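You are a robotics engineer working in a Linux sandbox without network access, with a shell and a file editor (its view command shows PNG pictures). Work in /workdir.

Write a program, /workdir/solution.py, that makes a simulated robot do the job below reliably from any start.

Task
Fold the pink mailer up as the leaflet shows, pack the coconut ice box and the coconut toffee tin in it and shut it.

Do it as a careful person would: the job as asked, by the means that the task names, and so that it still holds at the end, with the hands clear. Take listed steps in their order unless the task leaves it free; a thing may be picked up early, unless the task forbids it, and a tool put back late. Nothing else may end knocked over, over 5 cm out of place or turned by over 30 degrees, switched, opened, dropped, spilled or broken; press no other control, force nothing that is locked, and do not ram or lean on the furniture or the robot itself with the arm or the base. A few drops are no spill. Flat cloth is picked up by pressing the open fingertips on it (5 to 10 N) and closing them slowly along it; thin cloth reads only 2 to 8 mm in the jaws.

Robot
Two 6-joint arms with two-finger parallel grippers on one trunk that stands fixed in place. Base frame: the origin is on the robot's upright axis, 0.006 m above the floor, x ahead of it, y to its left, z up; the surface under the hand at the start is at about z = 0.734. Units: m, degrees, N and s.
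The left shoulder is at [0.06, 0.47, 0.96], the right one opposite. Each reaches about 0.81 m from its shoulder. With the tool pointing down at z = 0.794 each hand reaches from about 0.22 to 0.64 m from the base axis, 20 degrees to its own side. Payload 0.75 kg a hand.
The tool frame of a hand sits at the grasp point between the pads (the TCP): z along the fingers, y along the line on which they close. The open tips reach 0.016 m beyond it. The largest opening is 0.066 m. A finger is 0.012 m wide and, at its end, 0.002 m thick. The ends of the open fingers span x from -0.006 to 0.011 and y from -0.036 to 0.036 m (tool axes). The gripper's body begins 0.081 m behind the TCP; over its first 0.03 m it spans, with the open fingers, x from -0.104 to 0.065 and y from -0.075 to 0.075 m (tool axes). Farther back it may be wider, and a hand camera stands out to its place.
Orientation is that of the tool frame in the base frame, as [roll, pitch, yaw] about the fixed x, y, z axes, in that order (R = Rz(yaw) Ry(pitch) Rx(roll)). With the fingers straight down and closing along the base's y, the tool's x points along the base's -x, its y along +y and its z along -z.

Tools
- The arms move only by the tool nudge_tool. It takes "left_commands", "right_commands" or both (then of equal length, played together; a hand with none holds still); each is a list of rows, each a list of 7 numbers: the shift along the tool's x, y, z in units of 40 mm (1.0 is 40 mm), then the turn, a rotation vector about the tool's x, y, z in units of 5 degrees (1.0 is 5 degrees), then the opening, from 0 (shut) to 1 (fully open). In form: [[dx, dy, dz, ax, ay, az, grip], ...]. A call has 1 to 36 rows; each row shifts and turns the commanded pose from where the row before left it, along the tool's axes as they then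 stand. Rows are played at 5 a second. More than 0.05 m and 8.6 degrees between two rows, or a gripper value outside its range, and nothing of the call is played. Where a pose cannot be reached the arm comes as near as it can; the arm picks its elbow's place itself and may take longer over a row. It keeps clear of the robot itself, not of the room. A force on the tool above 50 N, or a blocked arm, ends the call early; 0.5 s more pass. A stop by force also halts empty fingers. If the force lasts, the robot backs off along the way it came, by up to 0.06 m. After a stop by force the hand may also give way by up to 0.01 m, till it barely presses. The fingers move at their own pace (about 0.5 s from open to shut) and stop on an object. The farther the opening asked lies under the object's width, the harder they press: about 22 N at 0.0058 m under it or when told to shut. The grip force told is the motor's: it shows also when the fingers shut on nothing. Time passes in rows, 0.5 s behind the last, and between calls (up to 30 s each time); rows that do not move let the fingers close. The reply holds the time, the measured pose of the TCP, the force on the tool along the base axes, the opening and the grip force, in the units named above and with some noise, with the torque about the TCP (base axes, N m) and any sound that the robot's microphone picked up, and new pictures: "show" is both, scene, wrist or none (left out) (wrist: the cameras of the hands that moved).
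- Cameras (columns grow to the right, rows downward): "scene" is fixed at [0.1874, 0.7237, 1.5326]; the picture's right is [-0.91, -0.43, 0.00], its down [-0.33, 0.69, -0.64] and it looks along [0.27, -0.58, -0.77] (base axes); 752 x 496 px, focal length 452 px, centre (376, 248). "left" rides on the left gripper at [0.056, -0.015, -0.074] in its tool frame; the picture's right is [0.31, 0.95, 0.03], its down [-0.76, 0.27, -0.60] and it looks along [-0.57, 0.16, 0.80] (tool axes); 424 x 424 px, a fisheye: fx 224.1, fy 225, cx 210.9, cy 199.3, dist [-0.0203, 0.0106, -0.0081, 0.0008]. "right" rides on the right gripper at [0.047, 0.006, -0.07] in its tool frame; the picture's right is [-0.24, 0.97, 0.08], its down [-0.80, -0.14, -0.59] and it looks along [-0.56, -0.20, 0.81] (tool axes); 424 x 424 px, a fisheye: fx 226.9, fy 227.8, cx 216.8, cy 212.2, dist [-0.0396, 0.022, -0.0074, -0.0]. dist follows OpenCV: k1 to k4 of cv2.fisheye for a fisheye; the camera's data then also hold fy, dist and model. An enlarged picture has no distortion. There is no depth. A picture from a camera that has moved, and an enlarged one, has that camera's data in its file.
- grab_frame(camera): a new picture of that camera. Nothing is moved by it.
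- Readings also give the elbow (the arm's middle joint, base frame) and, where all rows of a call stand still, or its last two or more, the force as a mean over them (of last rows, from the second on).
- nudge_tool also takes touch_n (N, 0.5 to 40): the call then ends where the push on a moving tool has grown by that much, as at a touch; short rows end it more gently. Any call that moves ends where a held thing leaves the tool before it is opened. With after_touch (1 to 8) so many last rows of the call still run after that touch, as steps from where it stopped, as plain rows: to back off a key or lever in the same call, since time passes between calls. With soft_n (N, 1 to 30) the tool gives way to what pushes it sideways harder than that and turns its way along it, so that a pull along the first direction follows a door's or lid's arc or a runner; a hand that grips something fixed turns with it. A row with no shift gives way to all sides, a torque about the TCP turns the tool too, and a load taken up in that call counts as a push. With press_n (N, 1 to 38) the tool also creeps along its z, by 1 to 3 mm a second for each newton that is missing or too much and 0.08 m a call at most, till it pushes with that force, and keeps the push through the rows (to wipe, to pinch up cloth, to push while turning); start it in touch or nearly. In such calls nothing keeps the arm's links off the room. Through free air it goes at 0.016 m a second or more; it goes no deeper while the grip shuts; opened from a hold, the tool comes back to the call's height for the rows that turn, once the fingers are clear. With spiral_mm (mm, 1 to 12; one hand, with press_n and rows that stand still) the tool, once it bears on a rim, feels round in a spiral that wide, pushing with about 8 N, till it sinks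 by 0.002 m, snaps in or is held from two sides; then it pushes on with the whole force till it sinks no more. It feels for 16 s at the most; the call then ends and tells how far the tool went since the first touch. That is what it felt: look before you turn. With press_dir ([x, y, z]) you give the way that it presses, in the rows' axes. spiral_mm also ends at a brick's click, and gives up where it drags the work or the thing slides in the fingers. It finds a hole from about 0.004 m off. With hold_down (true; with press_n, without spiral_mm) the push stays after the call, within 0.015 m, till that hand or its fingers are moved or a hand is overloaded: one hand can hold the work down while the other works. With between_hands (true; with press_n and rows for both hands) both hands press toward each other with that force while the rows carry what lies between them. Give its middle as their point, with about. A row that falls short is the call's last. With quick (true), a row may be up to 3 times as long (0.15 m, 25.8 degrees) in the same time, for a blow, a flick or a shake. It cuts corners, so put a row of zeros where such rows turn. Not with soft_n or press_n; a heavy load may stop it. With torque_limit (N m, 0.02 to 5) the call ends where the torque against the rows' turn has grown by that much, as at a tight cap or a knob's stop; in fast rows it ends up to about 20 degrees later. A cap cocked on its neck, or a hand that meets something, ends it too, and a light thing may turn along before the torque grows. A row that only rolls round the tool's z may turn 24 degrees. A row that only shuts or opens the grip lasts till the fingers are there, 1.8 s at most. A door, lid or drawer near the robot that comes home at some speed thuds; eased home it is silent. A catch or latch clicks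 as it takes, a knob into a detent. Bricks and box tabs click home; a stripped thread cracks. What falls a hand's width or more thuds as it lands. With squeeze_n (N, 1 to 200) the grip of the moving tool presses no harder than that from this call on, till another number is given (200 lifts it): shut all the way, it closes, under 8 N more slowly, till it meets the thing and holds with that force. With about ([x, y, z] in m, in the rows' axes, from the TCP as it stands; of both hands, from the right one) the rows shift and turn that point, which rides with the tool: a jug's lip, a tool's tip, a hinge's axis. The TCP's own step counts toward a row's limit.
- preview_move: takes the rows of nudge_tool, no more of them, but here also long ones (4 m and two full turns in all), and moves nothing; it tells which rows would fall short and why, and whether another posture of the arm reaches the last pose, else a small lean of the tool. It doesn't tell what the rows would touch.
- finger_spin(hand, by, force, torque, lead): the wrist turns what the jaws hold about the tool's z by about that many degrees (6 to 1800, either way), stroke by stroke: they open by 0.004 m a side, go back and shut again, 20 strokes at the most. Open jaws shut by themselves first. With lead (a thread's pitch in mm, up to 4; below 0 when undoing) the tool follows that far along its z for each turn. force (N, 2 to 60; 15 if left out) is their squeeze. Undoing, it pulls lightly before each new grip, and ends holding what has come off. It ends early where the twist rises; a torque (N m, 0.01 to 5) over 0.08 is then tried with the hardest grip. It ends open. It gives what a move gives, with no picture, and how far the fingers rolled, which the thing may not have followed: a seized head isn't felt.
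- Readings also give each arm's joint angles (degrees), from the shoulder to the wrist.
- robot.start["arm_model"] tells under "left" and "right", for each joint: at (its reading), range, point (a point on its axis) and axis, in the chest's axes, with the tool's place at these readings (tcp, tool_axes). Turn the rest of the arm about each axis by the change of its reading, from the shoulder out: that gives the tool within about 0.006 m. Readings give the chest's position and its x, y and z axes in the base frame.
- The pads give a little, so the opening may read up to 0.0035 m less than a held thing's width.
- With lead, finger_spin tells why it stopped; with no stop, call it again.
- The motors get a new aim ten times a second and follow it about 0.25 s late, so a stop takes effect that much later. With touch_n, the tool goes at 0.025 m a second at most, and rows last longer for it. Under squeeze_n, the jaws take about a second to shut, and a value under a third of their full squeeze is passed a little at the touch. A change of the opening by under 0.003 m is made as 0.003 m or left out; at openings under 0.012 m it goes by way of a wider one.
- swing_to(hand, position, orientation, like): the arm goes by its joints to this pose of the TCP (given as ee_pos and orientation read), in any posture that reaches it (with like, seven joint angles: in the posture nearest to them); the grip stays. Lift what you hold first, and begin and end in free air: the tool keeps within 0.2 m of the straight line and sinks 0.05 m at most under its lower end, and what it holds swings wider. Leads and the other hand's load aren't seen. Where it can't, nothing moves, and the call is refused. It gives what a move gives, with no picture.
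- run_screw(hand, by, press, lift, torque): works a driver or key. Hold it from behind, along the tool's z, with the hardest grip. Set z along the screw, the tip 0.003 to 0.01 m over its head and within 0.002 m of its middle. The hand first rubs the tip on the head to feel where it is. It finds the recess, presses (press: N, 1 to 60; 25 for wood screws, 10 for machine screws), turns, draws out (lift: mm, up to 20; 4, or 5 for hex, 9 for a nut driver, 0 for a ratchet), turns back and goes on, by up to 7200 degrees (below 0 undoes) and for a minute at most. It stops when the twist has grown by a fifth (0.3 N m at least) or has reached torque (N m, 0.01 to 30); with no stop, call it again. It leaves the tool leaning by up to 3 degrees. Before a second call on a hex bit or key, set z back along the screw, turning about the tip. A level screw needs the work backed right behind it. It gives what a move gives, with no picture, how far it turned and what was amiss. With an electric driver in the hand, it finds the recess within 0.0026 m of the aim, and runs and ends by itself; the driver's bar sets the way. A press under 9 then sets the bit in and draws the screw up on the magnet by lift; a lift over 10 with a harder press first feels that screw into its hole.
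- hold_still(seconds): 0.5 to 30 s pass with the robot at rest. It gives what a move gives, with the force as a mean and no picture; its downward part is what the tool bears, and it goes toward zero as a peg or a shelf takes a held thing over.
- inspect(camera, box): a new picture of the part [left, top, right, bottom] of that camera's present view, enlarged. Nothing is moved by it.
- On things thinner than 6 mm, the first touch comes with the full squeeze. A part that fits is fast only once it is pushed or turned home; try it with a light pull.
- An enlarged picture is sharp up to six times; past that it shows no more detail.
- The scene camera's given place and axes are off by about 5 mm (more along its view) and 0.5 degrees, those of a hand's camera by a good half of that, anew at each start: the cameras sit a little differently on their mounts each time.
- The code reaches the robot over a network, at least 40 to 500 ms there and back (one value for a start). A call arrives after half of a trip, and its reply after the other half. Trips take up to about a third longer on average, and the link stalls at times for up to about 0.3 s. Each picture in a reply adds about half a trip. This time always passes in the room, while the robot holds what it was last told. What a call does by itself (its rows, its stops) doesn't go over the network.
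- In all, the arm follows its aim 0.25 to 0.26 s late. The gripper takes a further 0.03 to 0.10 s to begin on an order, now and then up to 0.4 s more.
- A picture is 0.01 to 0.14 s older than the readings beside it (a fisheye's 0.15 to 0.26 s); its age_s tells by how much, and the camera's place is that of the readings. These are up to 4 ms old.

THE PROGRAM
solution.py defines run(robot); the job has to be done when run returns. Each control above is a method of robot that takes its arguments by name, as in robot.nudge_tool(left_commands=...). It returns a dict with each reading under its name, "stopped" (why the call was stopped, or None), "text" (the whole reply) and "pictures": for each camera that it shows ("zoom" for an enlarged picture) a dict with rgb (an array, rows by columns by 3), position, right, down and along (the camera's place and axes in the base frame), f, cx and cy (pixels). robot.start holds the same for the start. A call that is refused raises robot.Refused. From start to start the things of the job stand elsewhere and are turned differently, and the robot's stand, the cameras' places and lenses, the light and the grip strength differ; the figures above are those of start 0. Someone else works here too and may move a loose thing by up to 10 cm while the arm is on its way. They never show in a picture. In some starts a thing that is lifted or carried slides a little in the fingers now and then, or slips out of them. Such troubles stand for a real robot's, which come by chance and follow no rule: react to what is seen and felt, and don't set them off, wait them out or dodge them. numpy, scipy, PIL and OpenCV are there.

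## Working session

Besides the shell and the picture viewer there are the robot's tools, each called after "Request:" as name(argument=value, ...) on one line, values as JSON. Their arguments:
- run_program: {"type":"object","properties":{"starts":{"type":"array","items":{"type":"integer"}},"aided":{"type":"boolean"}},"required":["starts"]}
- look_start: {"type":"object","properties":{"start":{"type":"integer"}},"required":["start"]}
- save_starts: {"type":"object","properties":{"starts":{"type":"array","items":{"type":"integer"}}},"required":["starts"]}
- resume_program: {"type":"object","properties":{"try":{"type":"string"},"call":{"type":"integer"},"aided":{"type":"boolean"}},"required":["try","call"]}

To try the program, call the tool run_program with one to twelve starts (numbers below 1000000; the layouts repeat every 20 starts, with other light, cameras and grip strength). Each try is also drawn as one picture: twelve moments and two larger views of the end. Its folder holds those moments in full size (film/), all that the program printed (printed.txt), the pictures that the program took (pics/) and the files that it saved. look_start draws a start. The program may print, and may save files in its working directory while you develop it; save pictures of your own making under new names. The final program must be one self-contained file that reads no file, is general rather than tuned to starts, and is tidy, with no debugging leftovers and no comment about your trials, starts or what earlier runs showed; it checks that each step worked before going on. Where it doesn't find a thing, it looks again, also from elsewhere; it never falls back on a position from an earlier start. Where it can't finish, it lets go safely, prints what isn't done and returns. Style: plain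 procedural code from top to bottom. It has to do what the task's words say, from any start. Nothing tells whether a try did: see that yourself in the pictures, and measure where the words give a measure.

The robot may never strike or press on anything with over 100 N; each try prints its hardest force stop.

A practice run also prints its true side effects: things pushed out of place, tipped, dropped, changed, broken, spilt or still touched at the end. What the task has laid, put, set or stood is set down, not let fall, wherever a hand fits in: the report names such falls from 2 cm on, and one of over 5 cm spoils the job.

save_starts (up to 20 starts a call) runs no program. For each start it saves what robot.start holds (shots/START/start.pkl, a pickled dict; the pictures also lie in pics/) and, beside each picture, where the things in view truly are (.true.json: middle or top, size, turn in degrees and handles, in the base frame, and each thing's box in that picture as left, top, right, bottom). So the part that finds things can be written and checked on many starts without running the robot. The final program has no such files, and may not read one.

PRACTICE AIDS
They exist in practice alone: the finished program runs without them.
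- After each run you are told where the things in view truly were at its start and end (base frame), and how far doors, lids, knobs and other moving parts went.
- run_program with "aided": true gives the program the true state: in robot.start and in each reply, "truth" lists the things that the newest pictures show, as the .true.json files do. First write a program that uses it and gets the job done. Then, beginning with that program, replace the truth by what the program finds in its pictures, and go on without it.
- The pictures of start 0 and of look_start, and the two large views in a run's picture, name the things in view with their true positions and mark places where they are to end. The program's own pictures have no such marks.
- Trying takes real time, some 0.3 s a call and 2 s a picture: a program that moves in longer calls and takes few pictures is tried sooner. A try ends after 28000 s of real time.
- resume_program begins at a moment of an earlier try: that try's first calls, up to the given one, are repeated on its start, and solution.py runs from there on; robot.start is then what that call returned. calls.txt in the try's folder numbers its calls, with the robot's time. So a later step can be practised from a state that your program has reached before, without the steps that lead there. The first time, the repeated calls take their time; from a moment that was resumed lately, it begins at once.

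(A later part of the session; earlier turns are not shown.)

```bash
cd /workdir && cat src/10_geometry.py src/20_arms.py src/30_mailer.py
```

```text
import re

import cv2
import numpy as np
from scipy.optimize import least_squares
from scipy.spatial.transform import Rotation

# ---------------------------------------------------------------- geometry (mm, degrees)

RAD = np.pi / 180
inv = np.linalg.inv
norm = np.linalg.norm


def sin(a):
    return np.sin(a * RAD)


def cos(a):
    return np.cos(a * RAD)


def unit(v):
    v = np.asarray(v, float)
    return v / np.maximum(norm(v, axis=-1, keepdims=True), 1e-12)


def skew(a):
    return np.array([[0, -a[2], a[1]], [a[2], 0, -a[0]], [-a[1], a[0], 0]])


def rot(axis, angle):
    k = skew(axis)
    return np.eye(3) + sin(angle) * k + (1 - cos(angle)) * k @ k


def rot_z(angle):
    return rot((0, 0, 1), angle)


def pose(p, r=np.eye(3)):
    m = np.eye(4)
    m[:3, :3], m[:3, 3] = r, p
    return m


def offset(x):
    """The pose for a shift x[:3] and a rotation vector x[3:]."""
    return pose(x[:3], rot(unit(x[3:6]), norm(x[3:6])))


def twist(a, b):
    """Shift and rotation vector that lead from pose a to pose b."""
    return np.r_[b[:3, 3] - a[:3, 3], Rotation.from_matrix(b[:3, :3] @ a[:3, :3].T).as_rotvec() / RAD]


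def blend(a, b, share):
    step = twist(a, b) * share
    return pose(a[:3, 3] + step[:3], offset(step)[:3, :3] @ a[:3, :3])


def apply(m, points):
    return np.asarray(points, float) @ m[:3, :3].T + m[:3, 3]


def level_pose(x):
    """The pose for x, y, z and a turn about the upright."""
    return pose(x[:3], rot_z(x[3]))


def heading(m):
    return np.arctan2(m[1, 0], m[0, 0]) / RAD


def squared_up(columns):
    u, _, vt = np.linalg.svd(np.column_stack(columns))
    return u @ vt


def lean(toward, tilt, jaws):
    """Tool axes: the jaws close along azimuth `jaws`, then the wrist leans toward azimuth `toward`."""
    down = rot_z(jaws - 90) @ np.diag([-1.0, 1, -1])
    return rot((-sin(toward), cos(toward), 0), tilt) @ down


# ---------------------------------------------------------------- the arms

HANDS = ('left', 'right')
TIP = 16.0          # the fingertips lie this far beyond the TCP
JAW = 66.0          # widest opening
PARK = np.array([5.0, -18, 105, 0, 80, 5])
FRICTION = np.array([0.19, 0.54, 0.39, 0.18, 0.26, 0.21])     # lag of each joint behind its aim
FRICTION_PER_LOAD = np.array([0, 0.075, 0, 0, 0, 0])
SAG_PER_LOAD = np.array([0, -0.175, -0.10, -0.54, -0.2, 0])
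GIVE = np.array([0.35, 0.21, 0.22, 0.3, 0.2, 2.7])           # degrees per N m
DECK = np.array([180, 833])                                  # front edge and top of the robot's own deck
HAND_BALLS = np.array([(-86, 0, -115, 35), (0, 52, -92, 31), (0, -52, -92, 31), (50, -4, -76, 24), (0, 50, -50, 22),
                       (0, -50, -50, 22), (0, 0, -140, 40), (0, 0, -200, 45)])  # the hand's bulk: centres, radii
FINGER = ((0, 4, 3), (45, 20, 24), (66, 22, 42), (85, 22, 46))  # behind its tip: half its width, its thickness

arms = {}
world = {}


def check(condition, trouble):
    if not condition:
        raise RuntimeError(trouble)


def make_arm(start, hand):
    m, six = start['arm_model'][hand], [0, 1, 3, 4, 5, 6]
    chest = 1000 * np.array(start['chest position'])
    return dict(at=np.array(m['at'])[six], limits=np.array(m['range'])[six],
                point=1000 * np.array(m['point'])[six] + chest, axis=unit(np.array(m['axis'])[six]),
                tool=pose(1000 * np.array(m['tcp']) + chest, squared_up(m['tool_axes'])),
                zero=np.zeros(6), mount=np.zeros(6), way=np.zeros(6), gap=JAW, hold=None)


def forward(arm, q):
    """Tool pose, Jacobian and joint places for the joint angles q."""
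    r, t = np.eye(3), np.zeros(3)
    points, axes = np.zeros((6, 3)), np.zeros((6, 3))
    for i in range(6):
        points[i], axes[i] = r @ arm['point'][i] + t, r @ arm['axis'][i]
        r = r @ rot(arm['axis'][i], q[i] - arm['at'][i])
        t = points[i] - r @ arm['point'][i]
    tool = pose(t, r) @ arm['tool']
    return tool, np.vstack([np.cross(axes, tool[:3, 3] - points).T * RAD, axes.T]), points


def inverse(arm, goal, q):
    """Joint angles near q for the tool pose; the fingertips' place counts more than their lean."""
    low, high = arm['limits'][:, 0] + arm['zero'] + 4, arm['limits'][:, 1] + arm['zero'] - 4
    low[2] = 22
    q, weight = np.clip(q, low, high), np.array([1, 1, 1, 0.3, 0.3, 0.3])
    reach = pose((0, 0, TIP))
    for _ in range(25):
        tool, jac, _ = forward(arm, q)
        miss = twist(tool @ reach, goal @ reach)
        jac[:3] -= skew(tool[:3, 2] * TIP) @ jac[3:] * RAD
        jac *= weight[:, None]
        for _ in range(2):
            step = np.linalg.solve(jac.T @ jac + 0.002 * np.eye(6), jac.T @ (miss * weight))
            jac[:, ((q <= low) & (step < 0)) | ((q >= high) & (step > 0))] = 0
        if np.abs(step).max() < 0.01:
            break
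        q = np.clip(q + step * min(1, 20 / np.abs(step).max()), low, high)
    return q, miss


def gravity_load(arm, q):
    tool, jac, p = forward(arm, q)
    masses = ((0.3 * p[1] + 0.7 * p[2], 7.7, 1), (0.4 * p[2] + 0.6 * p[4], 7.3, 2),
              (0.45 * tool[:3, 3] + 0.55 * p[4], 9.3, 4))
    return sum(weight / 1000 * (np.cross(at - p, (0, 0, -1)) * jac[3:].T).sum(1) * (np.arange(6) <= last)
               for at, weight, last in masses)


def lag(arm, q, way):
    """How far the aim has to lead each joint to keep it moving that way."""
    load = gravity_load(arm, q)
    return way * (FRICTION + FRICTION_PER_LOAD * np.abs(load)) + SAG_PER_LOAD * load


def read_pose(reply, hand):
    return pose(1000 * np.array(reply[hand + '_ee_pos']),
                Rotation.from_euler('xyz', reply[hand + '_orientation'], degrees=True).as_matrix())


def take_readings(reply):
    world['reply'] = reply
    world['clicks'] = world.get('clicks', 0) + reply['text'].count('click')
    for hand, arm in arms.items():
        q = np.delete(reply[hand + '_joint angles'], 2)
        tool, jac, _ = forward(arm, q)
        arm['read_tool'] = read_pose(reply, hand)
        q += np.linalg.solve(jac.T @ jac + 4 * np.eye(6), jac.T @ twist(tool, arm['read_tool']))
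        arm['read'] = q
        arm['width'] = 1000 * reply[hand + '_gripper_width']


def true_joints(arm):
    return arm['read'] + arm['zero']


def true_tool(hand):
    return forward(arms[hand], true_joints(arms[hand]))[0]


def swing_aim(hand, aim, like):
    angles = Rotation.from_matrix(aim[:3, :3]).as_euler('xyz', degrees=True)
    take_readings(world['robot'].swing_to(hand=hand, position=(aim[:3, 3] / 1000).tolist(),
                                          orientation=angles.tolist(), like=np.insert(like, 2, 0).tolist()))
    arms[hand]['aim'] = aim


def swing(hand, q, splits=2):
    """Swing to a posture, in parts if the arc is too wide; this also makes the robot's aim known."""
    arm = arms[hand]
    read = q - arm['zero']
    way = np.clip((read - arm['read']) / 0.5, -1, 1)
    try:
        swing_aim(hand, forward(arm, read + lag(arm, read, way))[0], read)
    except world['robot'].Refused as refusal:
        if not splits:
            raise RuntimeError(f'the {hand} arm cannot swing there: {refusal}')
        swing(hand, (true_joints(arm) + q) / 2, splits - 1)
        swing(hand, q, splits - 1)
    arm.update(q=q, way=way)


def wait(seconds):
    take_readings(world['robot'].hold_still(seconds=seconds))


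def row_between(a, b, gap):
    step = twist(np.eye(4), inv(a) @ b)
    return [*(step[:3] / 40).tolist(), *(step[3:] / 5).tolist(), float(np.clip(gap / JAW, 0, 1))]


def play(paths, **options):
    """Run the hands together through lists of (true joint angles, jaw gap), one entry a row."""
    plan = []
    state = {hand: {key: arms[hand][key] for key in ('q', 'way', 'aim', 'gap')} for hand in paths}
    for i in range(max(len(path) for path in paths.values())):
        before, state, parts = state, {}, 1
        for hand, path in paths.items():
            arm, old = arms[hand], before[hand]
            q, gap = path[min(i, len(path) - 1)]
            way = np.clip(old['way'] + (q - old['q']) / 0.04, -1, 1)
            read = q - arm['zero']
            aim = forward(arm, read + lag(arm, read, way))[0]
            state[hand] = dict(q=q, way=way, aim=aim, gap=gap)
            step = twist(old['aim'], aim)
            parts = max(parts, int(norm(step[:3]) / 49) + 1, int(norm(step[3:]) / 8.5) + 1)
        for k in range(1, parts):
            plan.append({hand: dict(state[hand], aim=blend(before[hand]['aim'], state[hand]['aim'], k / parts))
                         for hand in paths})
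        plan.append(state)
    while plan:
        chunk = plan[:36 if len(plan) > 72 or len(plan) <= 36 else len(plan) // 2]
        rows = {}
        for hand in paths:
            aims = [arms[hand]['aim']] + [state[hand]['aim'] for state in chunk]
            rows[hand + '_commands'] = [row_between(a, b, state[hand]['gap'])
                                        for a, b, state in zip(aims, aims[1:], chunk)]
        reply = world['robot'].nudge_tool(**rows, **options)
        take_readings(reply)
        let_go = re.search(r'stopped in row (\d+).*left the tool', reply['text'])
        shortfalls = [max(2000 * float(metres), float(degrees))
                      for metres, degrees in re.findall(r'short by ([\d.]+) m and ([\d.]+) degrees', reply['text'])]
        if let_go:
            chunk = chunk[:int(let_go.group(1))]
        for hand in paths:
            arms[hand].update(chunk[-1][hand])
        if let_go or not reply['stopped'] and 0 < max(shortfalls, default=0) < 7:
            for hand in paths:
                swing_aim(hand, arms[hand]['aim'], arms[hand]['read'])
        elif reply['stopped'] or 'hand out of reach' in reply['text']:
            for hand in paths:
                swing(hand, true_joints(arms[hand]))
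            raise RuntimeError('an arm was stopped on its way')
        plan = plan[len(chunk):]


# ---------------------------------------------------------------- the mailer
# Its frame lies under the middle of its floor: u runs toward the lid, v to the left, z up.

BOARD = 3.0
ROUGH_TABLE = 738.0         # the table's height to within a centimetre or two; the cameras find it exactly
TRAY_RIM, TRAY_FLOOR, SWEET_HEIGHT = 12.0, 3.5, 19.0
SIDES = {'left': 1, 'right': -1}
OTHER = {'left': 'right', 'right': 'left'}
ENDS = {'back': 1, 'front': -1}
SWEETS = ('ice box', 'toffee tin')


def mirrored(half):
    return half + [(u, -v) for u, v in half[::-1]]


def make_panels():
    """name: (parent, point on the crease, axis of the fold, clockwise outline on the flat blank)"""
    panels = {
        'floor': (None, (0, 0), (1, 0), mirrored([(-56.5, 83.3), (56.5, 83.3)])),
        'front': ('floor', (-56.5, 0), (0, 1),
                  mirrored([(-109.5, 2), (-112.5, 7.5), (-120, 11), (-120, 80), (-56.5, 80)])),
        'back': ('floor', (56.5, 0), (0, -1), mirrored([(56.5, 80), (119.7, 80)])),
        'lid': ('back', (119.7, 0), (0, -1), mirrored([(119.7, 72.5), (229.7, 72.5)])),
        'tuck': ('lid', (229.7, 0), (0, -1),
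                 mirrored([(229.7, 67.5), (268, 67.5), (277, 64.5), (283.5, 58), (286.5, 49)]))}
    ear = [(59.5, 80), (59.5, 129), (64, 132.5), (102, 132.5), (116, 107), (118, 80)]
    inner = [(19, 214.3), (22, 217.7), (37.5, 217.7), (40.5, 214.3), (51.5, 214.3), (53.5, 153.3)]
    wing = [(121.5, 72.5), (127, 88), (137, 102), (151, 115), (168.5, 126.5), (203.5, 126.5), (222.5, 72.5)]
    for side, s in SIDES.items():
        for name, parent, crease, outline in (
                ('front ear', 'front', 80, [(-u, v) for u, v in ear[::-1]]),
                ('back ear', 'back', 80, ear),
                ('outer', 'floor', 83.3,
                 [(-56.5, 83.3), (-57.8, 90), (-57.8, 146.5), (57.8, 146.5), (57.8, 90), (56.5, 83.3)]),
                ('top', side + ' outer', 146.5, [(-54, 146.5), (-54, 153.3), (54, 153.3), (54, 146.5)]),
                ('inner', side + ' top', 153.3, [(-u, v) for u, v in inner[::-1]] + inner),
                ('wing', 'lid', 72.5, wing)):
            panels[side + ' ' + name] = (parent, (0, s * crease), (s, 0), [(u, s * v) for u, v in outline][::s])
    return panels


PANELS = make_panels()


def panel_poses(folds):
    """For each panel, the pose that takes it from the flat blank to where these folds put it."""
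    poses = {}
    for name, (parent, point, axis, _) in PANELS.items():
        r, pivot = rot((*axis, 0), folds.get(name, 0)), np.array([*point, BOARD / 2])
        poses[name] = poses.get(parent, np.eye(4)) @ pose(pivot - r @ pivot, r)
    return poses


def in_pieces(corners, step):
    """A closed outline as short pieces: (pieces, two ends, xyz)."""
    ends = np.vstack([np.linspace(a, b, int(norm(b - a) / step) + 1, endpoint=False)
                      for a, b in zip(np.array(corners), np.roll(corners, -1, 0))])
    ends = np.c_[ends, np.zeros(len(ends))]
    return np.stack([ends, np.roll(ends, -1, 0)], 1)


RIMS = [in_pieces(panel[3], 6) for panel in PANELS.values()]
RIM, RIM_PANEL = np.vstack(RIMS), np.repeat(np.arange(len(RIMS)), [len(rim) for rim in RIMS])


def folded(folds, pieces=RIM, panels=RIM_PANEL):
    """Where these folds put pieces of the flat blank."""
    poses = np.array(list(panel_poses(folds).values()))[panels]
    return pieces @ poses[:, :3, :3].transpose(0, 2, 1) + poses[:, None, :3, 3]
```

```bash
cd /workdir && cat src/40_vision.py
```

```text
# ---------------------------------------------------------------- pictures

def told_camera(picture):
    return pose(1000 * np.array(picture['position']), squared_up([picture[k] for k in ('right', 'down', 'along')]))


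def project(picture, points):
    """Pixels of points given in the camera's axes."""
    centre = [picture['cx'], picture['cy']]
    if 'dist' not in picture:
        return points[..., :2] / np.maximum(points[..., 2:], 1) * picture['f'] + centre
    r = norm(points[..., :2], axis=-1, keepdims=True) + 1e-9
    angle = np.arctan2(r, points[..., 2:])
    bent = angle * np.polyval([*picture['dist'][::-1], 1], np.minimum(angle, 1.3) ** 2)
    return points[..., :2] / r * bent * [picture['f'], picture['fy']] + centre


def seen(picture, points):
    return project(picture, apply(inv(picture['pose']), points))


def sample(image, pixels):
    return cv2.remap(image, np.float32(pixels[..., 0]), np.float32(pixels[..., 1]), cv2.INTER_LINEAR)


def develop(picture, camera, gap, pink_level):
    """Add maps of the things' colours and their votes: +1 for that colour, -1 for another, 0 where unseen."""
    smooth = cv2.GaussianBlur(picture['rgb'].astype(np.float32), (0, 0), 0.8)
    red, green, blue = np.log(smooth + 8).transpose(2, 0, 1)
    clear = np.zeros(red.shape, np.uint8)
    cv2.fillConvexPoly(clear, cv2.convexHull(cv2.findNonZero(np.uint8(cv2.blur(smooth.max(2), (5, 5)) > 14))), 1)
    for s in (1, -1):
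        finger = np.array([(3 + k * half, s * (gap / 2 + out), TIP - back) for back, half, thick in FINGER
                           for k in (1, -1) for out in (0, thick)])
        finger = np.vstack([np.linspace(corner, finger, 4).reshape(-1, 3) for corner in finger])
        cv2.fillConvexPoly(clear, cv2.convexHull(np.int32(project(picture, apply(inv(camera), finger)))), 0)
    clear = np.float32(cv2.erode(clear, np.ones((7, 7))))
    light = smooth.max(2) / np.percentile(smooth.max(2), 75)
    pink = 0.6 * red + blue - 1.6 * green
    level = np.percentile(pink[light * clear > 0.4], 97) if pink_level is None else pink_level
    maps = dict(pink=pink - level + 0.14, teal=(green - red - np.abs(blue - green) / 2 - 0.25) / 2.5,
                pale=(np.minimum(green, blue) - np.percentile(green, 75) + 0.2) / 5, dark=-np.log(light + 0.55) / 3)
    votes = {name: np.float32(np.clip(image / 0.06, -1, 1) * clear) for name, image in maps.items()}
    open_view = np.float32(clear * ((light > 0.33) | (cv2.blur(votes['pink'], (5, 5)) > 0)))
    votes['pink'] *= open_view
    picture.update(maps={name: np.float32(image) for name, image in maps.items()}, votes=votes, pink_level=level,
                   light=np.float32(light), usable=dict(pink=open_view, teal=clear, pale=clear, dark=clear))


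def hand_picture(hand):
    """A picture from a hand's camera, with that camera's true pose."""
    arm = arms[hand]
    wait(0.5)
    picture = world['robot'].grab_frame(camera=hand)['pictures'][hand]
    camera = arm['camera'] @ offset(arm['mount'])
    picture['pose'] = true_tool(hand) @ camera
    develop(picture, camera, arm['width'], arm['pink_level'])
    return picture


def search(picture, colour, frame, pieces, reach, turns, step):
    """The level pose round `frame` at which an outline parts this colour best from the rest."""
    pieces = pieces[::len(pieces) // 90 + 1]
    points, eye = pieces.mean(1), apply(inv(frame), picture['pose'][:3, 3])
    outward = 0.8 * step * unit(np.cross(pieces[:, 1] - pieces[:, 0], points - eye) * (1, 1, 0))
    probes, signs = np.vstack([points - outward, points + outward]), np.repeat((1, -1), len(points))
    steps = step * np.arange(-(reach // step), reach // step + 1)
    shifts, options = np.stack(np.meshgrid(steps, steps, 0), -1).reshape(-1, 3), []
    for turn in turns:
        turned = frame @ level_pose((0, 0, 0, turn))
        votes = sample(picture['votes'][colour], seen(picture, apply(turned, probes) + shifts[:, None]))
        score = (votes * signs).mean(1) - 0.03 * norm(shifts, axis=1) / reach - 1e-4 * abs(turn)
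        options.append((score.max(), pose(shifts[score.argmax()]) @ turned))
    return max(options, key=lambda option: option[0])[1]


def on_screen(picture, pieces):
    """The middles of an outline's pieces in the picture, and their outward normals."""
    ends = seen(picture, pieces)
    return ends.mean(1), unit(ends[:, 1] - ends[:, 0])[:, ::-1] * (1, -1)


def colour_edges(picture, colour, pixels, normals, reach):
    """Along each normal, where the colour ends: the distances, and which of them were found."""
    steps = np.arange(-reach - 3, reach + 3.01, 0.5)
    lines = pixels[:, None] + steps[None, :, None] * normals[:, None]
    kernel = np.r_[-6:7] * np.exp(-np.r_[-6:7] ** 2 / 12)
    values = sample(picture['maps'][colour], lines)
    drop = -cv2.filter2D(values, -1, kernel[None] / kernel[7:].sum())[:, 6:-6]
    fair = (sample(picture['usable'][colour], lines[:, 12:]) > 0.9) & (values[:, :-12] > -0.04)
    i, best = np.arange(len(pixels)), np.argmax(drop * fair, 1)
    k = np.clip(best, 1, drop.shape[1] - 2)
    before, peak, after = drop[i, k - 1], drop[i, k], drop[i, k + 1]
    found = (peak > 0.07) & fair[i, k] & (k == best) & (peak >= before) & (peak >= after)
    light = sample(picture['light'], lines) + 0.05
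    glare = 0.8 * np.log(light[i, k + 12] / light[i, k])        # blur moves a change of colour to the darker side
    return steps[6:-6][k] + 0.25 * (before - after) / np.minimum(before + after - 2 * peak, -1e-6) + glare, found


def fit_outline(picture, colour, outline, spread, reaches):
    """Vary a shape within `spread` until its outline lies on the colour's edges.

    outline(x) picks the pieces that show at x and gives a function for their places. The result is x,
    the fit's normal matrix, the number of pieces that lie on an edge and their share of those in view.
    """
    x, free = np.zeros(len(spread)), np.eye(len(spread))[np.flatnonzero(spread)]
    for reach in reaches:
        pieces = outline(x)
        pixels, normals = on_screen(picture, pieces(x))
        if len(pixels) < 15:
            return x, None, 0, 0
        distance, found = colour_edges(picture, colour, pixels, normals, reach)
        edges, usual = pixels + distance[:, None] * normals, max(reach / 6, 0.7)

        def misfit(y):
            across = ((on_screen(picture, pieces(y @ free))[0] - edges) * normals).sum(1)[found] / usual
            return np.r_[usual * np.sign(across) * np.sqrt(np.log1p(across ** 2)), y / (free @ spread)]

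        fit = least_squares(misfit, free @ x, x_scale=free @ spread, max_nfev=15, ftol=1e-3)
        x = fit.x @ free
    count = (np.abs(fit.fun[:found.sum()]) < 0.85).sum()
    in_view = sample(picture['usable'][colour], (pixels + 3 * normals)[None]) > 0.9
    return x, fit.jac.T @ fit.jac, count, count / max(in_view.sum(), 1)


def silhouette(picture, mailer, folds, zoom):
    """The mailer's mask in a picture, and the rims of the faces that it shows, clockwise as seen."""
    eye = apply(inv(mailer), picture['pose'][:3, 3])
    inside = np.array([(eye - m[:3, 3]) @ m[:3, 2] > BOARD / 2 for m in panel_poses(folds).values()])
    rims = np.where(inside[RIM_PANEL, None, None], RIM + (0, 0, BOARD), RIM[:, ::-1] + (0, 0, 0.7))
    corners = np.int32(16 * zoom * seen(picture, apply(mailer, folded(folds, rims)[:, 0])))
    mask = np.zeros(zoom * np.array(picture['rgb'].shape[:2]), np.uint8)
    for panel in range(len(PANELS)):
        cv2.fillPoly(mask, [corners[RIM_PANEL == panel]], 1, shift=4)
    return mask, rims


def mailer_outline(picture, mailer, folds):
    """The pieces of the blank that make the mailer's outline in a picture, and their panels."""
    mask, rims = silhouette(picture, mailer, folds, 3)
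    pixels, normals = on_screen(picture, apply(mailer, folded(folds, rims)))
    across = sample(mask, 3 * (pixels[:, None] + np.array([[-2.5], [0.7], [2], [4]]) * normals[:, None]))
    outer = (across == (1, 0, 0, 0)).all(1)
    return rims[outer], RIM_PANEL[outer]


def search_mailer(picture, mailer, folds, reach, turns, height=70):
    pieces = folded(folds, *mailer_outline(picture, mailer, folds))
    pieces = pieces[pieces[:, 0, 2] < height]
    return search(picture, 'pink', mailer, pieces, reach, turns, 7) if len(pieces) > 15 else mailer


def search_fold(picture, mailer, folds, panel):
    """The angle of a panel that explains the picture best; the expected one where that does not tell."""
    def score(angle):
        mask = silhouette(picture, mailer, {**folds, panel: angle}, 1)[0]
        return (picture['votes']['pink'] * mask).sum() - 1.5 * abs(angle - folds.get(panel, 0))

    return max([folds.get(panel, 0), *range(0, 131, 5 if panel in ('back', 'lid') else 10)], key=score)


def fit_mailer(picture, mailer, folds, spread, slack, reaches):
    """Fit the mailer's pose within `spread` and its folds within `slack`; then as fit_outline."""
    def state(x):
        changes = dict(zip(slack, x[6:]))
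        return mailer @ offset(x), {name: folds.get(name, 0) + changes.get(name, 0) for name in PANELS}

    def outline(x):
        pieces = mailer_outline(picture, *state(x))
        return lambda y: apply(state(y)[0], folded(state(y)[1], *pieces))

    x, *quality = fit_outline(picture, 'pink', outline, np.r_[spread, list(slack.values())], reaches)
    return (*state(x), *quality)


def track_mailer(picture, mailer, folds, loose):
    """The mailer's pose and folds in a picture, how many pieces of its outline bear them out, and their share."""
    slack = {name: 15 if name in loose or 'ear' in name else 5 if folds.get(name) else 1.5 for name in list(PANELS)[1:]}
    fits = []
    for height in (70, 300):
        found, angles = search_mailer(picture, mailer, folds, 125, range(-20, 21, 5), height), dict(folds)
        for panel in 2 * ['back', *loose] if loose else ['back']:
            angles[panel] = search_fold(picture, found, angles, panel)
        found, angles, _, count, share = fit_mailer(picture, found, angles, (50, 50, 0, 0, 0, 30), slack, (12, 8, 5, 3))
        fits.append((found, angles, count, share))
        if share > 0.85:
            break
    return max(fits, key=lambda fit: fit[2] * fit[3])


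def rounded(length, width, radius):
    """The clockwise outline of a rectangle with round corners."""
    return in_pieces([np.array(corner) * (length / 2 - radius, width / 2 - radius) + (radius * cos(a), radius * sin(a))
                      for k, corner in enumerate(((1, 1), (1, -1), (-1, -1), (-1, 1)))
                      for a in (np.arange(85, 0, -10) if radius else np.zeros(1)) - 90 * k], 5)


# colour, outline of the top, how far that colour runs down the sides, usual width, turns that look different
SHAPES = {'ice box': ('teal', rounded(90, 48, 0), 19, 48, range(0, 180, 9)),
          'toffee tin': ('pale', rounded(51, 51, 25.5), 0, 55.5, [0]),
          'tray': ('dark', rounded(200, 150, 18), 5, 150, range(0, 180, 9))}


def find_thing(picture, name, near, reach):
    """Look for a sweet or the tray, with its top at the height of `near` and within `reach` of it."""
    colour, top, depth, width, turns = SHAPES[name]
    frame = search(picture, colour, pose(near), top - (0, 0, depth / 2), reach, turns, 5 + width // 25)

    def sized(pieces, x):
        return apply(frame @ offset(x), pieces * (1 + x[6] + x[7], 1 + x[6], 1))

    def outline(x):
        eye = apply(inv(frame @ offset(x)), picture['pose'][:3, 3])
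        side_shows = np.cross(top[:, 1] - top[:, 0], eye - top[:, 0])[:, 2] > 0
        return lambda y: sized(top - side_shows[:, None, None] * (0, 0, depth), y)

    oblong = len(turns) > 1
    x, _, count, share = fit_outline(picture, colour, outline, np.array([20, 20, 0, 0, 0, 20 * oblong, 0.1, 0.1 * oblong]),
                                     (12, 8, 5, 3))
    if count < 0.55 * len(top) or share < 0.65 or np.abs(x[6:]).max() > 0.18:
        return None
    return dict(top=apply(frame, x[:3]), turn=heading(frame @ offset(x)), width=width * (1 + x[6]),
                outline=sized(top[:, 0], x), shown=count / len(top))
```

```bash
cd /workdir && cat src/50_moves.py src/55_look.py
```

```text
# ---------------------------------------------------------------- moves in the mailer's frame

def at(point, axes, gap=0.0, finger=0):
    """A waypoint: the tips' middle, or the inner edge of one fingertip (+1, -1), at a point of the mailer."""
    return pose(np.asarray(point, float) - axes @ (3, finger * gap / 2, TIP), axes), gap


def shifted(waypoint, u=0.0, v=0.0, z=0.0):
    return pose((u, v, z)) @ waypoint[0], waypoint[1]


def opened(waypoint, gap):
    return waypoint[0], gap


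def on(panel, point, folds):
    return apply(panel_poses(folds)[panel], point)


def carried(waypoint, panel, folds):
    """A waypoint on the flat blank, taken along by a panel."""
    return panel_poses(folds)[panel] @ waypoint[0], waypoint[1]


def sided(side, waypoint):
    """A waypoint on the mailer's left, mirrored if it is meant for the right."""
    flip = np.diag([1, SIDES[side], 1, 1])
    return flip @ waypoint[0] @ flip, waypoint[1]


def ended(end, waypoint):
    """A waypoint at the mailer's back, mirrored if it is meant for the front."""
    return np.diag([ENDS[end], 1, 1, 1]) @ waypoint[0] @ np.diag([1, ENDS[end], 1, 1]), waypoint[1]


def here(hand):
    """The waypoint that the hand was last sent to."""
    return inv(world['mailer']) @ forward(arms[hand], arms[hand]['q'])[0], arms[hand]['gap']


def distance_to(goal):
    """How far the mailer is from a pose; a degree counts as 3 mm."""
    return norm(twist(world['mailer'], goal) * (1, 1, 1, 3, 3, 3))


def missed(hand, waypoint):
    """How far the fingertips are from a waypoint."""
    return apply(inv(world['mailer']) @ true_tool(hand), (3, 0, TIP)) - apply(waypoint[0], (3, 0, TIP))


def posture(hand, waypoint, flipped=False):
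    """Joint angles for a waypoint, with the elbow up and the wrist bent the usual or the other way."""
    arm, goal = arms[hand], world['mailer'] @ waypoint[0]
    tool, _, p = forward(arm, np.zeros(6))
    wrist = apply(goal @ inv(tool), p[4]) - p[1]
    upper, fore = p[2] - p[1], norm(p[4] - p[2])
    span = min(norm(wrist), norm(upper) + fore - 1)
    bend = np.arccos(span / (norm(upper) + fore)) / RAD
    crank = np.arctan2(upper[0], upper[2]) / RAD
    way = np.sign(arm['axis'][0, 2])
    q = np.array([way * np.arctan2(wrist[1], wrist[0]) / RAD, np.arccos(unit(wrist)[2]) / RAD - bend - crank,
                  2 * bend + crank, 0, 0, 0])
    turn = Rotation.from_matrix(forward(arm, q)[0][:3, :3].T @ goal[:3, :3])
    q[3:] = turn.as_euler('ZYZ', degrees=True) * (way, 1, way)
    if flipped:
        q[3:] = q[3] % 360 - 180, -q[4], q[5] % 360 - 180
    return inverse(arm, goal, q)


def line_path(hand, waypoints, step, turn=6.0, start=None):
    """Rows along straight lines of the fingertips through the waypoints."""
    arm, reach = arms[hand], pose((0, 0, TIP))
    q, gap = start or (arm['q'], arm['gap'])
    last, rows = forward(arm, q)[0] @ reach, []
    for tool, end_gap in waypoints:
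        there = world['mailer'] @ tool @ reach
        way = twist(last, there)
        n = int(max(norm(way[:3]) / step, norm(way[3:]) / turn, abs(end_gap - gap) / 22) - 1e-3) + 1
        for k in range(1, n + 1):
            new = inverse(arm, blend(last, there, k / n) @ inv(reach), q)[0]
            parts = int(np.abs(new - q).max() / 11) + 1
            rows += [(q + (new - q) * j / parts, gap + (end_gap - gap) * k / n) for j in range(1, parts + 1)]
            q = new
        last, gap = there, end_gap
    return rows


def awkwardness(arm, q, obstacles):
    """How near a posture comes to a straight wrist, where the arm loses its way, to the deck or to obstacles."""
    tool, _, p = forward(arm, q)
    centres = np.vstack([apply(tool, HAND_BALLS[:, :3]), p[4] + np.outer((0.2, 0.4), p[2] - p[4])])
    space = norm(np.maximum(centres[:, ::2] - DECK, 0), axis=1)
    if len(obstacles):
        space = np.minimum(space, norm(centres[:, None] - obstacles, axis=2).min(1))
    return max(16 - abs(q[4]), 0) + max(12 - (space - [*HAND_BALLS[:, 3], 40, 40]).min(), 0)


def best_posture(hand, waypoints, obstacles=()):
    """The posture for the first waypoint from which the arm follows the others best, and how badly it does."""
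    arm, options = arms[hand], []
    for flipped in (False, True):
        first, miss = posture(hand, waypoints[0], flipped)
        q, worst = first, norm(miss) + awkwardness(arm, first, obstacles)
        for waypoint in waypoints[1:]:
            rows = line_path(hand, [waypoint], 30, 15, (q, waypoint[1]))
            q = rows[-1][0]
            worst = max(worst, norm(twist(forward(arm, q)[0], world['mailer'] @ waypoint[0])),
                        *[awkwardness(arm, row[0], obstacles) for row in rows])
        options.append((worst + 0.002 * np.abs(first - arm['q']).sum() + 0.3 * flipped, first, worst))
    return min(options, key=lambda option: option[0])[1:]


def approach(hand, *waypoints):
    """Swing to the first waypoint; the wrist is turned over well away from the work."""
    arm = arms[hand]
    q = best_posture(hand, waypoints)[0]
    if q[4] * arm['q'][4] < 0 or np.abs(q - arm['q'])[3:].max() > 110:
        swing(hand, np.r_[PARK[:3], arm['q'][3:]])
        swing(hand, np.r_[PARK[:3], q[3:]])
    swing(hand, q)


def move(hand, *waypoints, step=15.0, **options):
    play({hand: line_path(hand, waypoints, step)}, **options)


def go_and_open(hand, waypoint):
    approach(hand, waypoint)
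    if arms[hand]['gap'] < JAW:
        play({hand: [(arms[hand]['q'], JAW)] * 2})


def park(hand):
    swing(hand, np.r_[PARK[:3], arms[hand]['q'][3:]])
    swing(hand, PARK)


def withdraw(hand):
    """Let go of whatever the hand touches and take it out of the way."""
    arm = arms[hand]
    arm['hold'] = None
    tool = inv(world['mailer']) @ true_tool(hand)
    if tool[2, 3] < 260:
        free = shifted((tool, min(arm['width'] + 10, JAW)), z=3)
        back = shifted(free, *(-65 * tool[:3, 2]))
        for waypoint in (free, back, shifted(back, z=np.clip(230 - back[0][2, 3], 0, 130))):
            try:
                move(hand, waypoint, waypoint, step=10, squeeze_n=200)
            except RuntimeError:
                continue
    park(hand)


def pressing(hand, force, gap, rows=4):
    """Rows that build up a force (N, the mailer's axes) on what the fingers touch."""
    arm = arms[hand]
    q = true_joints(arm)
    torque = forward(arm, q)[1][:3].T @ world['mailer'][:3, :3] @ force / RAD / 1000
    return [(q + GIVE * torque * k / rows, gap) for k in range(1, rows + 1)]


# ---------------------------------------------------------------- looking

SPOTS = np.array([(400, 180), (480, 0), (330, 330), (400, -180)])     # where a hand looks for things; y to its side
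VIEWS = np.array([[-20, 0, 110, 45, 30, 70], [-20, 15, 125, 80, 35, 140], [-10, 45, 45, 45, 85, 115],
                  [15, 50, 45, -30, 85, 95], [15, 40, 45, -40, 100, -45], [15, 5, 120, -60, 30, -90],
                  [-15, 50, 40, 40, 90, -125], [-15, 20, 105, 50, 85, -20]], float)
FROM_ABOVE = at((-60, 135, 180), lean(135, 27, 45), JAW)
FROM_FRONT = at((-70, 60, 195), lean(170, 27, 80), JAW)
FROM_SIDE = at((-50, 135, 165), lean(145, 44, 55), JAW)


def spots(hand):
    return [np.array([x, y * SIDES[hand], world['mailer'][2, 3]]) for x, y in SPOTS]


def survey(hand, point):
    """A picture from high above a point of the table."""
    away = arms[hand]['point'][0] - point
    toward = np.arctan2(away[1], away[0]) / RAD
    axes = lean(toward, np.clip((norm(away[:2]) - 370) / 9, 0, 38), toward - 90)
    view = inv(world['mailer']) @ pose(point + 270 * axes[:, 2] / axes[2, 2], axes), JAW
    go_and_open(hand, view)
    return hand_picture(hand)


def solve_calibration():
    """Joint zeros and camera mounts that make all views agree on where the blank lies; gives what is left over."""
    spread = np.array([1.3, 0.5, 0.6, 3.2, 1.2, 3, 2, 2, 3.5, 0.25, 0.25, 0.25])

    def misfit(x):
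        out = []
        for k, arm in enumerate(arms.values()):
            y = x[12 * k:12 * k + 12]
            out.append(y / spread)
            for view in arm['views']:
                camera = forward(arm, view['read'] + y[:6])[0] @ arm['camera'] @ offset(y[6:12])
                out.append(view['weight'] @ twist(np.eye(4), inv(camera) @ level_pose(x[24:]) @ inv(view['blank'])))
        return np.hstack(out)

    x = np.hstack([np.r_[arm['zero'], arm['mount']] for arm in arms.values()]
                  + [world['mailer'][:3, 3], heading(world['mailer'])])
    fit = least_squares(misfit, x, method='lm', xtol=1e-5, ftol=1e-4)
    for k, arm in enumerate(arms.values()):
        set_calibration(arm, fit.x[12 * k:12 * k + 12])
    world['mailer'] = level_pose(fit.x[24:])
    return fit.fun.std()


def set_calibration(arm, values):
    arm.update(q=arm['q'] + values[:6] - arm['zero'], zero=values[:6], mount=values[6:])


def add_view(hand, picture, guess, reach, turns):
    """Add a view of the flat blank to the calibration, if the blank is found in it."""
    arm = arms[hand]
    blank = search_mailer(picture, guess, {}, reach, turns)
    blank, _, normal_matrix, count, share = fit_mailer(picture, blank, {}, (40, 40, 40, 9, 9, 9), {}, (20, 12, 8, 5, 4))
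    if count < 100 or share < 0.6:
        return False
    blank = inv(picture['pose']) @ blank
    turn = blank[:3, :3]
    to_camera = np.block([[turn, skew(blank[:3, 3]) @ turn * RAD], [0 * turn, turn]])
    doubt = to_camera @ inv(normal_matrix) @ to_camera.T + np.diag([0.3, 0.3, 0.3, 0.08, 0.08, 0.08]) ** 2
    arm['views'].append(dict(read=arm['read'], blank=blank, weight=np.linalg.cholesky(inv(doubt)).T,
                             pink_level=picture['pink_level']))
    solve_calibration()
    return True


def find_blank():
    for hand in HANDS:
        for spot in spots(hand):
            if add_view(hand, survey(hand, spot), pose(spot), 250, range(-180, 180, 6)):
                return
        park(hand)
    raise RuntimeError('the flat mailer is not to be seen')


def calibrate():
    """Find the flat mailer, and from many views of it how far each joint is from its reading."""
    for arm in arms.values():
        arm.update(views=[], pink_level=None)
        set_calibration(arm, np.zeros(12))
    world['mailer'] = pose((0, 0, ROUGH_TABLE))
    find_blank()
    for hand in sorted(HANDS, key=lambda hand: not arms[hand]['views']):
        arm = arms[hand]
        if not arm['views']:
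            add_view(hand, survey(hand, world['mailer'][:3, 3]), world['mailer'], 70, range(-15, 16, 5))
        middle = apply(world['mailer'], (60, 0, 0)) - arm['point'][0]
        waist = min(np.arctan2(abs(middle[1]), middle[0]) / RAD, 54)
        for view in VIEWS:
            swing(hand, view + (waist, 0, 0, 0, 0, 0))
            add_view(hand, hand_picture(hand), world['mailer'], 50, range(-15, 16, 5))
        swing(hand, PARK)
        check(len(arm['views']) >= 6, f'the {hand} camera saw too little of the mailer')
        arm['pink_level'] = np.median([view['pink_level'] for view in arm['views']])
    check(solve_calibration() < 1.8, 'the views of the mailer disagree')


def locate(name):
    """Find the tray or a sweet: first where it was last seen, then all over the table."""
    known = [world[thing]['top'] for thing in (name, 'tray') if thing in world]
    for spot in known + spots('right'):
        spot = np.r_[spot[:2], world['mailer'][2, 3] + (TRAY_RIM if name == 'tray' else TRAY_FLOOR + SWEET_HEIGHT)]
        thing = find_thing(survey('right', spot), name, spot, 220)
        if thing and thing['shown'] < 0.85:
            thing = find_thing(survey('right', thing['top']), name, thing['top'], 60)
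        if thing:
            world[name] = thing
            return
    raise RuntimeError(f'the {name} is not to be seen')


def look(hand, *loose, view=FROM_ABOVE):
    """Measure where the mailer lies and give its folds; `loose` panels may be far from where they are expected."""
    for attempt in range(5):
        go_and_open(hand, sided(hand, shifted(view, z=20 * attempt)))
        mailer, folds, count, share = track_mailer(hand_picture(hand), world['mailer'], world['folds'], loose)
        if count > 60 and share > (0.6 if attempt else 0.75):
            moved, world['mailer'] = distance_to(mailer), mailer
            if moved < 45:
                return folds
        else:
            loose = [name for name in list(PANELS)[1:] if OTHER[hand] not in name]
    raise RuntimeError('the mailer does not look as expected')


def glance(hand):
    """Correct the mailer's place by what a hand's camera sees from where it is; tells whether it saw enough."""
    picture, expected, folds = hand_picture(hand), world['mailer'], world['folds']
    fits = [fit_mailer(picture, guess, folds, (6, 6, 0, 0, 0, 3), dict.fromkeys(folds, 5), (20, 14, 9, 6, 4))
            for guess in (expected, search_mailer(picture, expected, folds, 28, range(-12, 13, 3)))]
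    mailer, _, _, count, share = max(fits, key=lambda fit: fit[3] * fit[4] - 0.1 * distance_to(fit[0]))
    if count > 25 and share > 0.5:
        world['mailer'] = mailer
    return world['mailer'] is mailer
```

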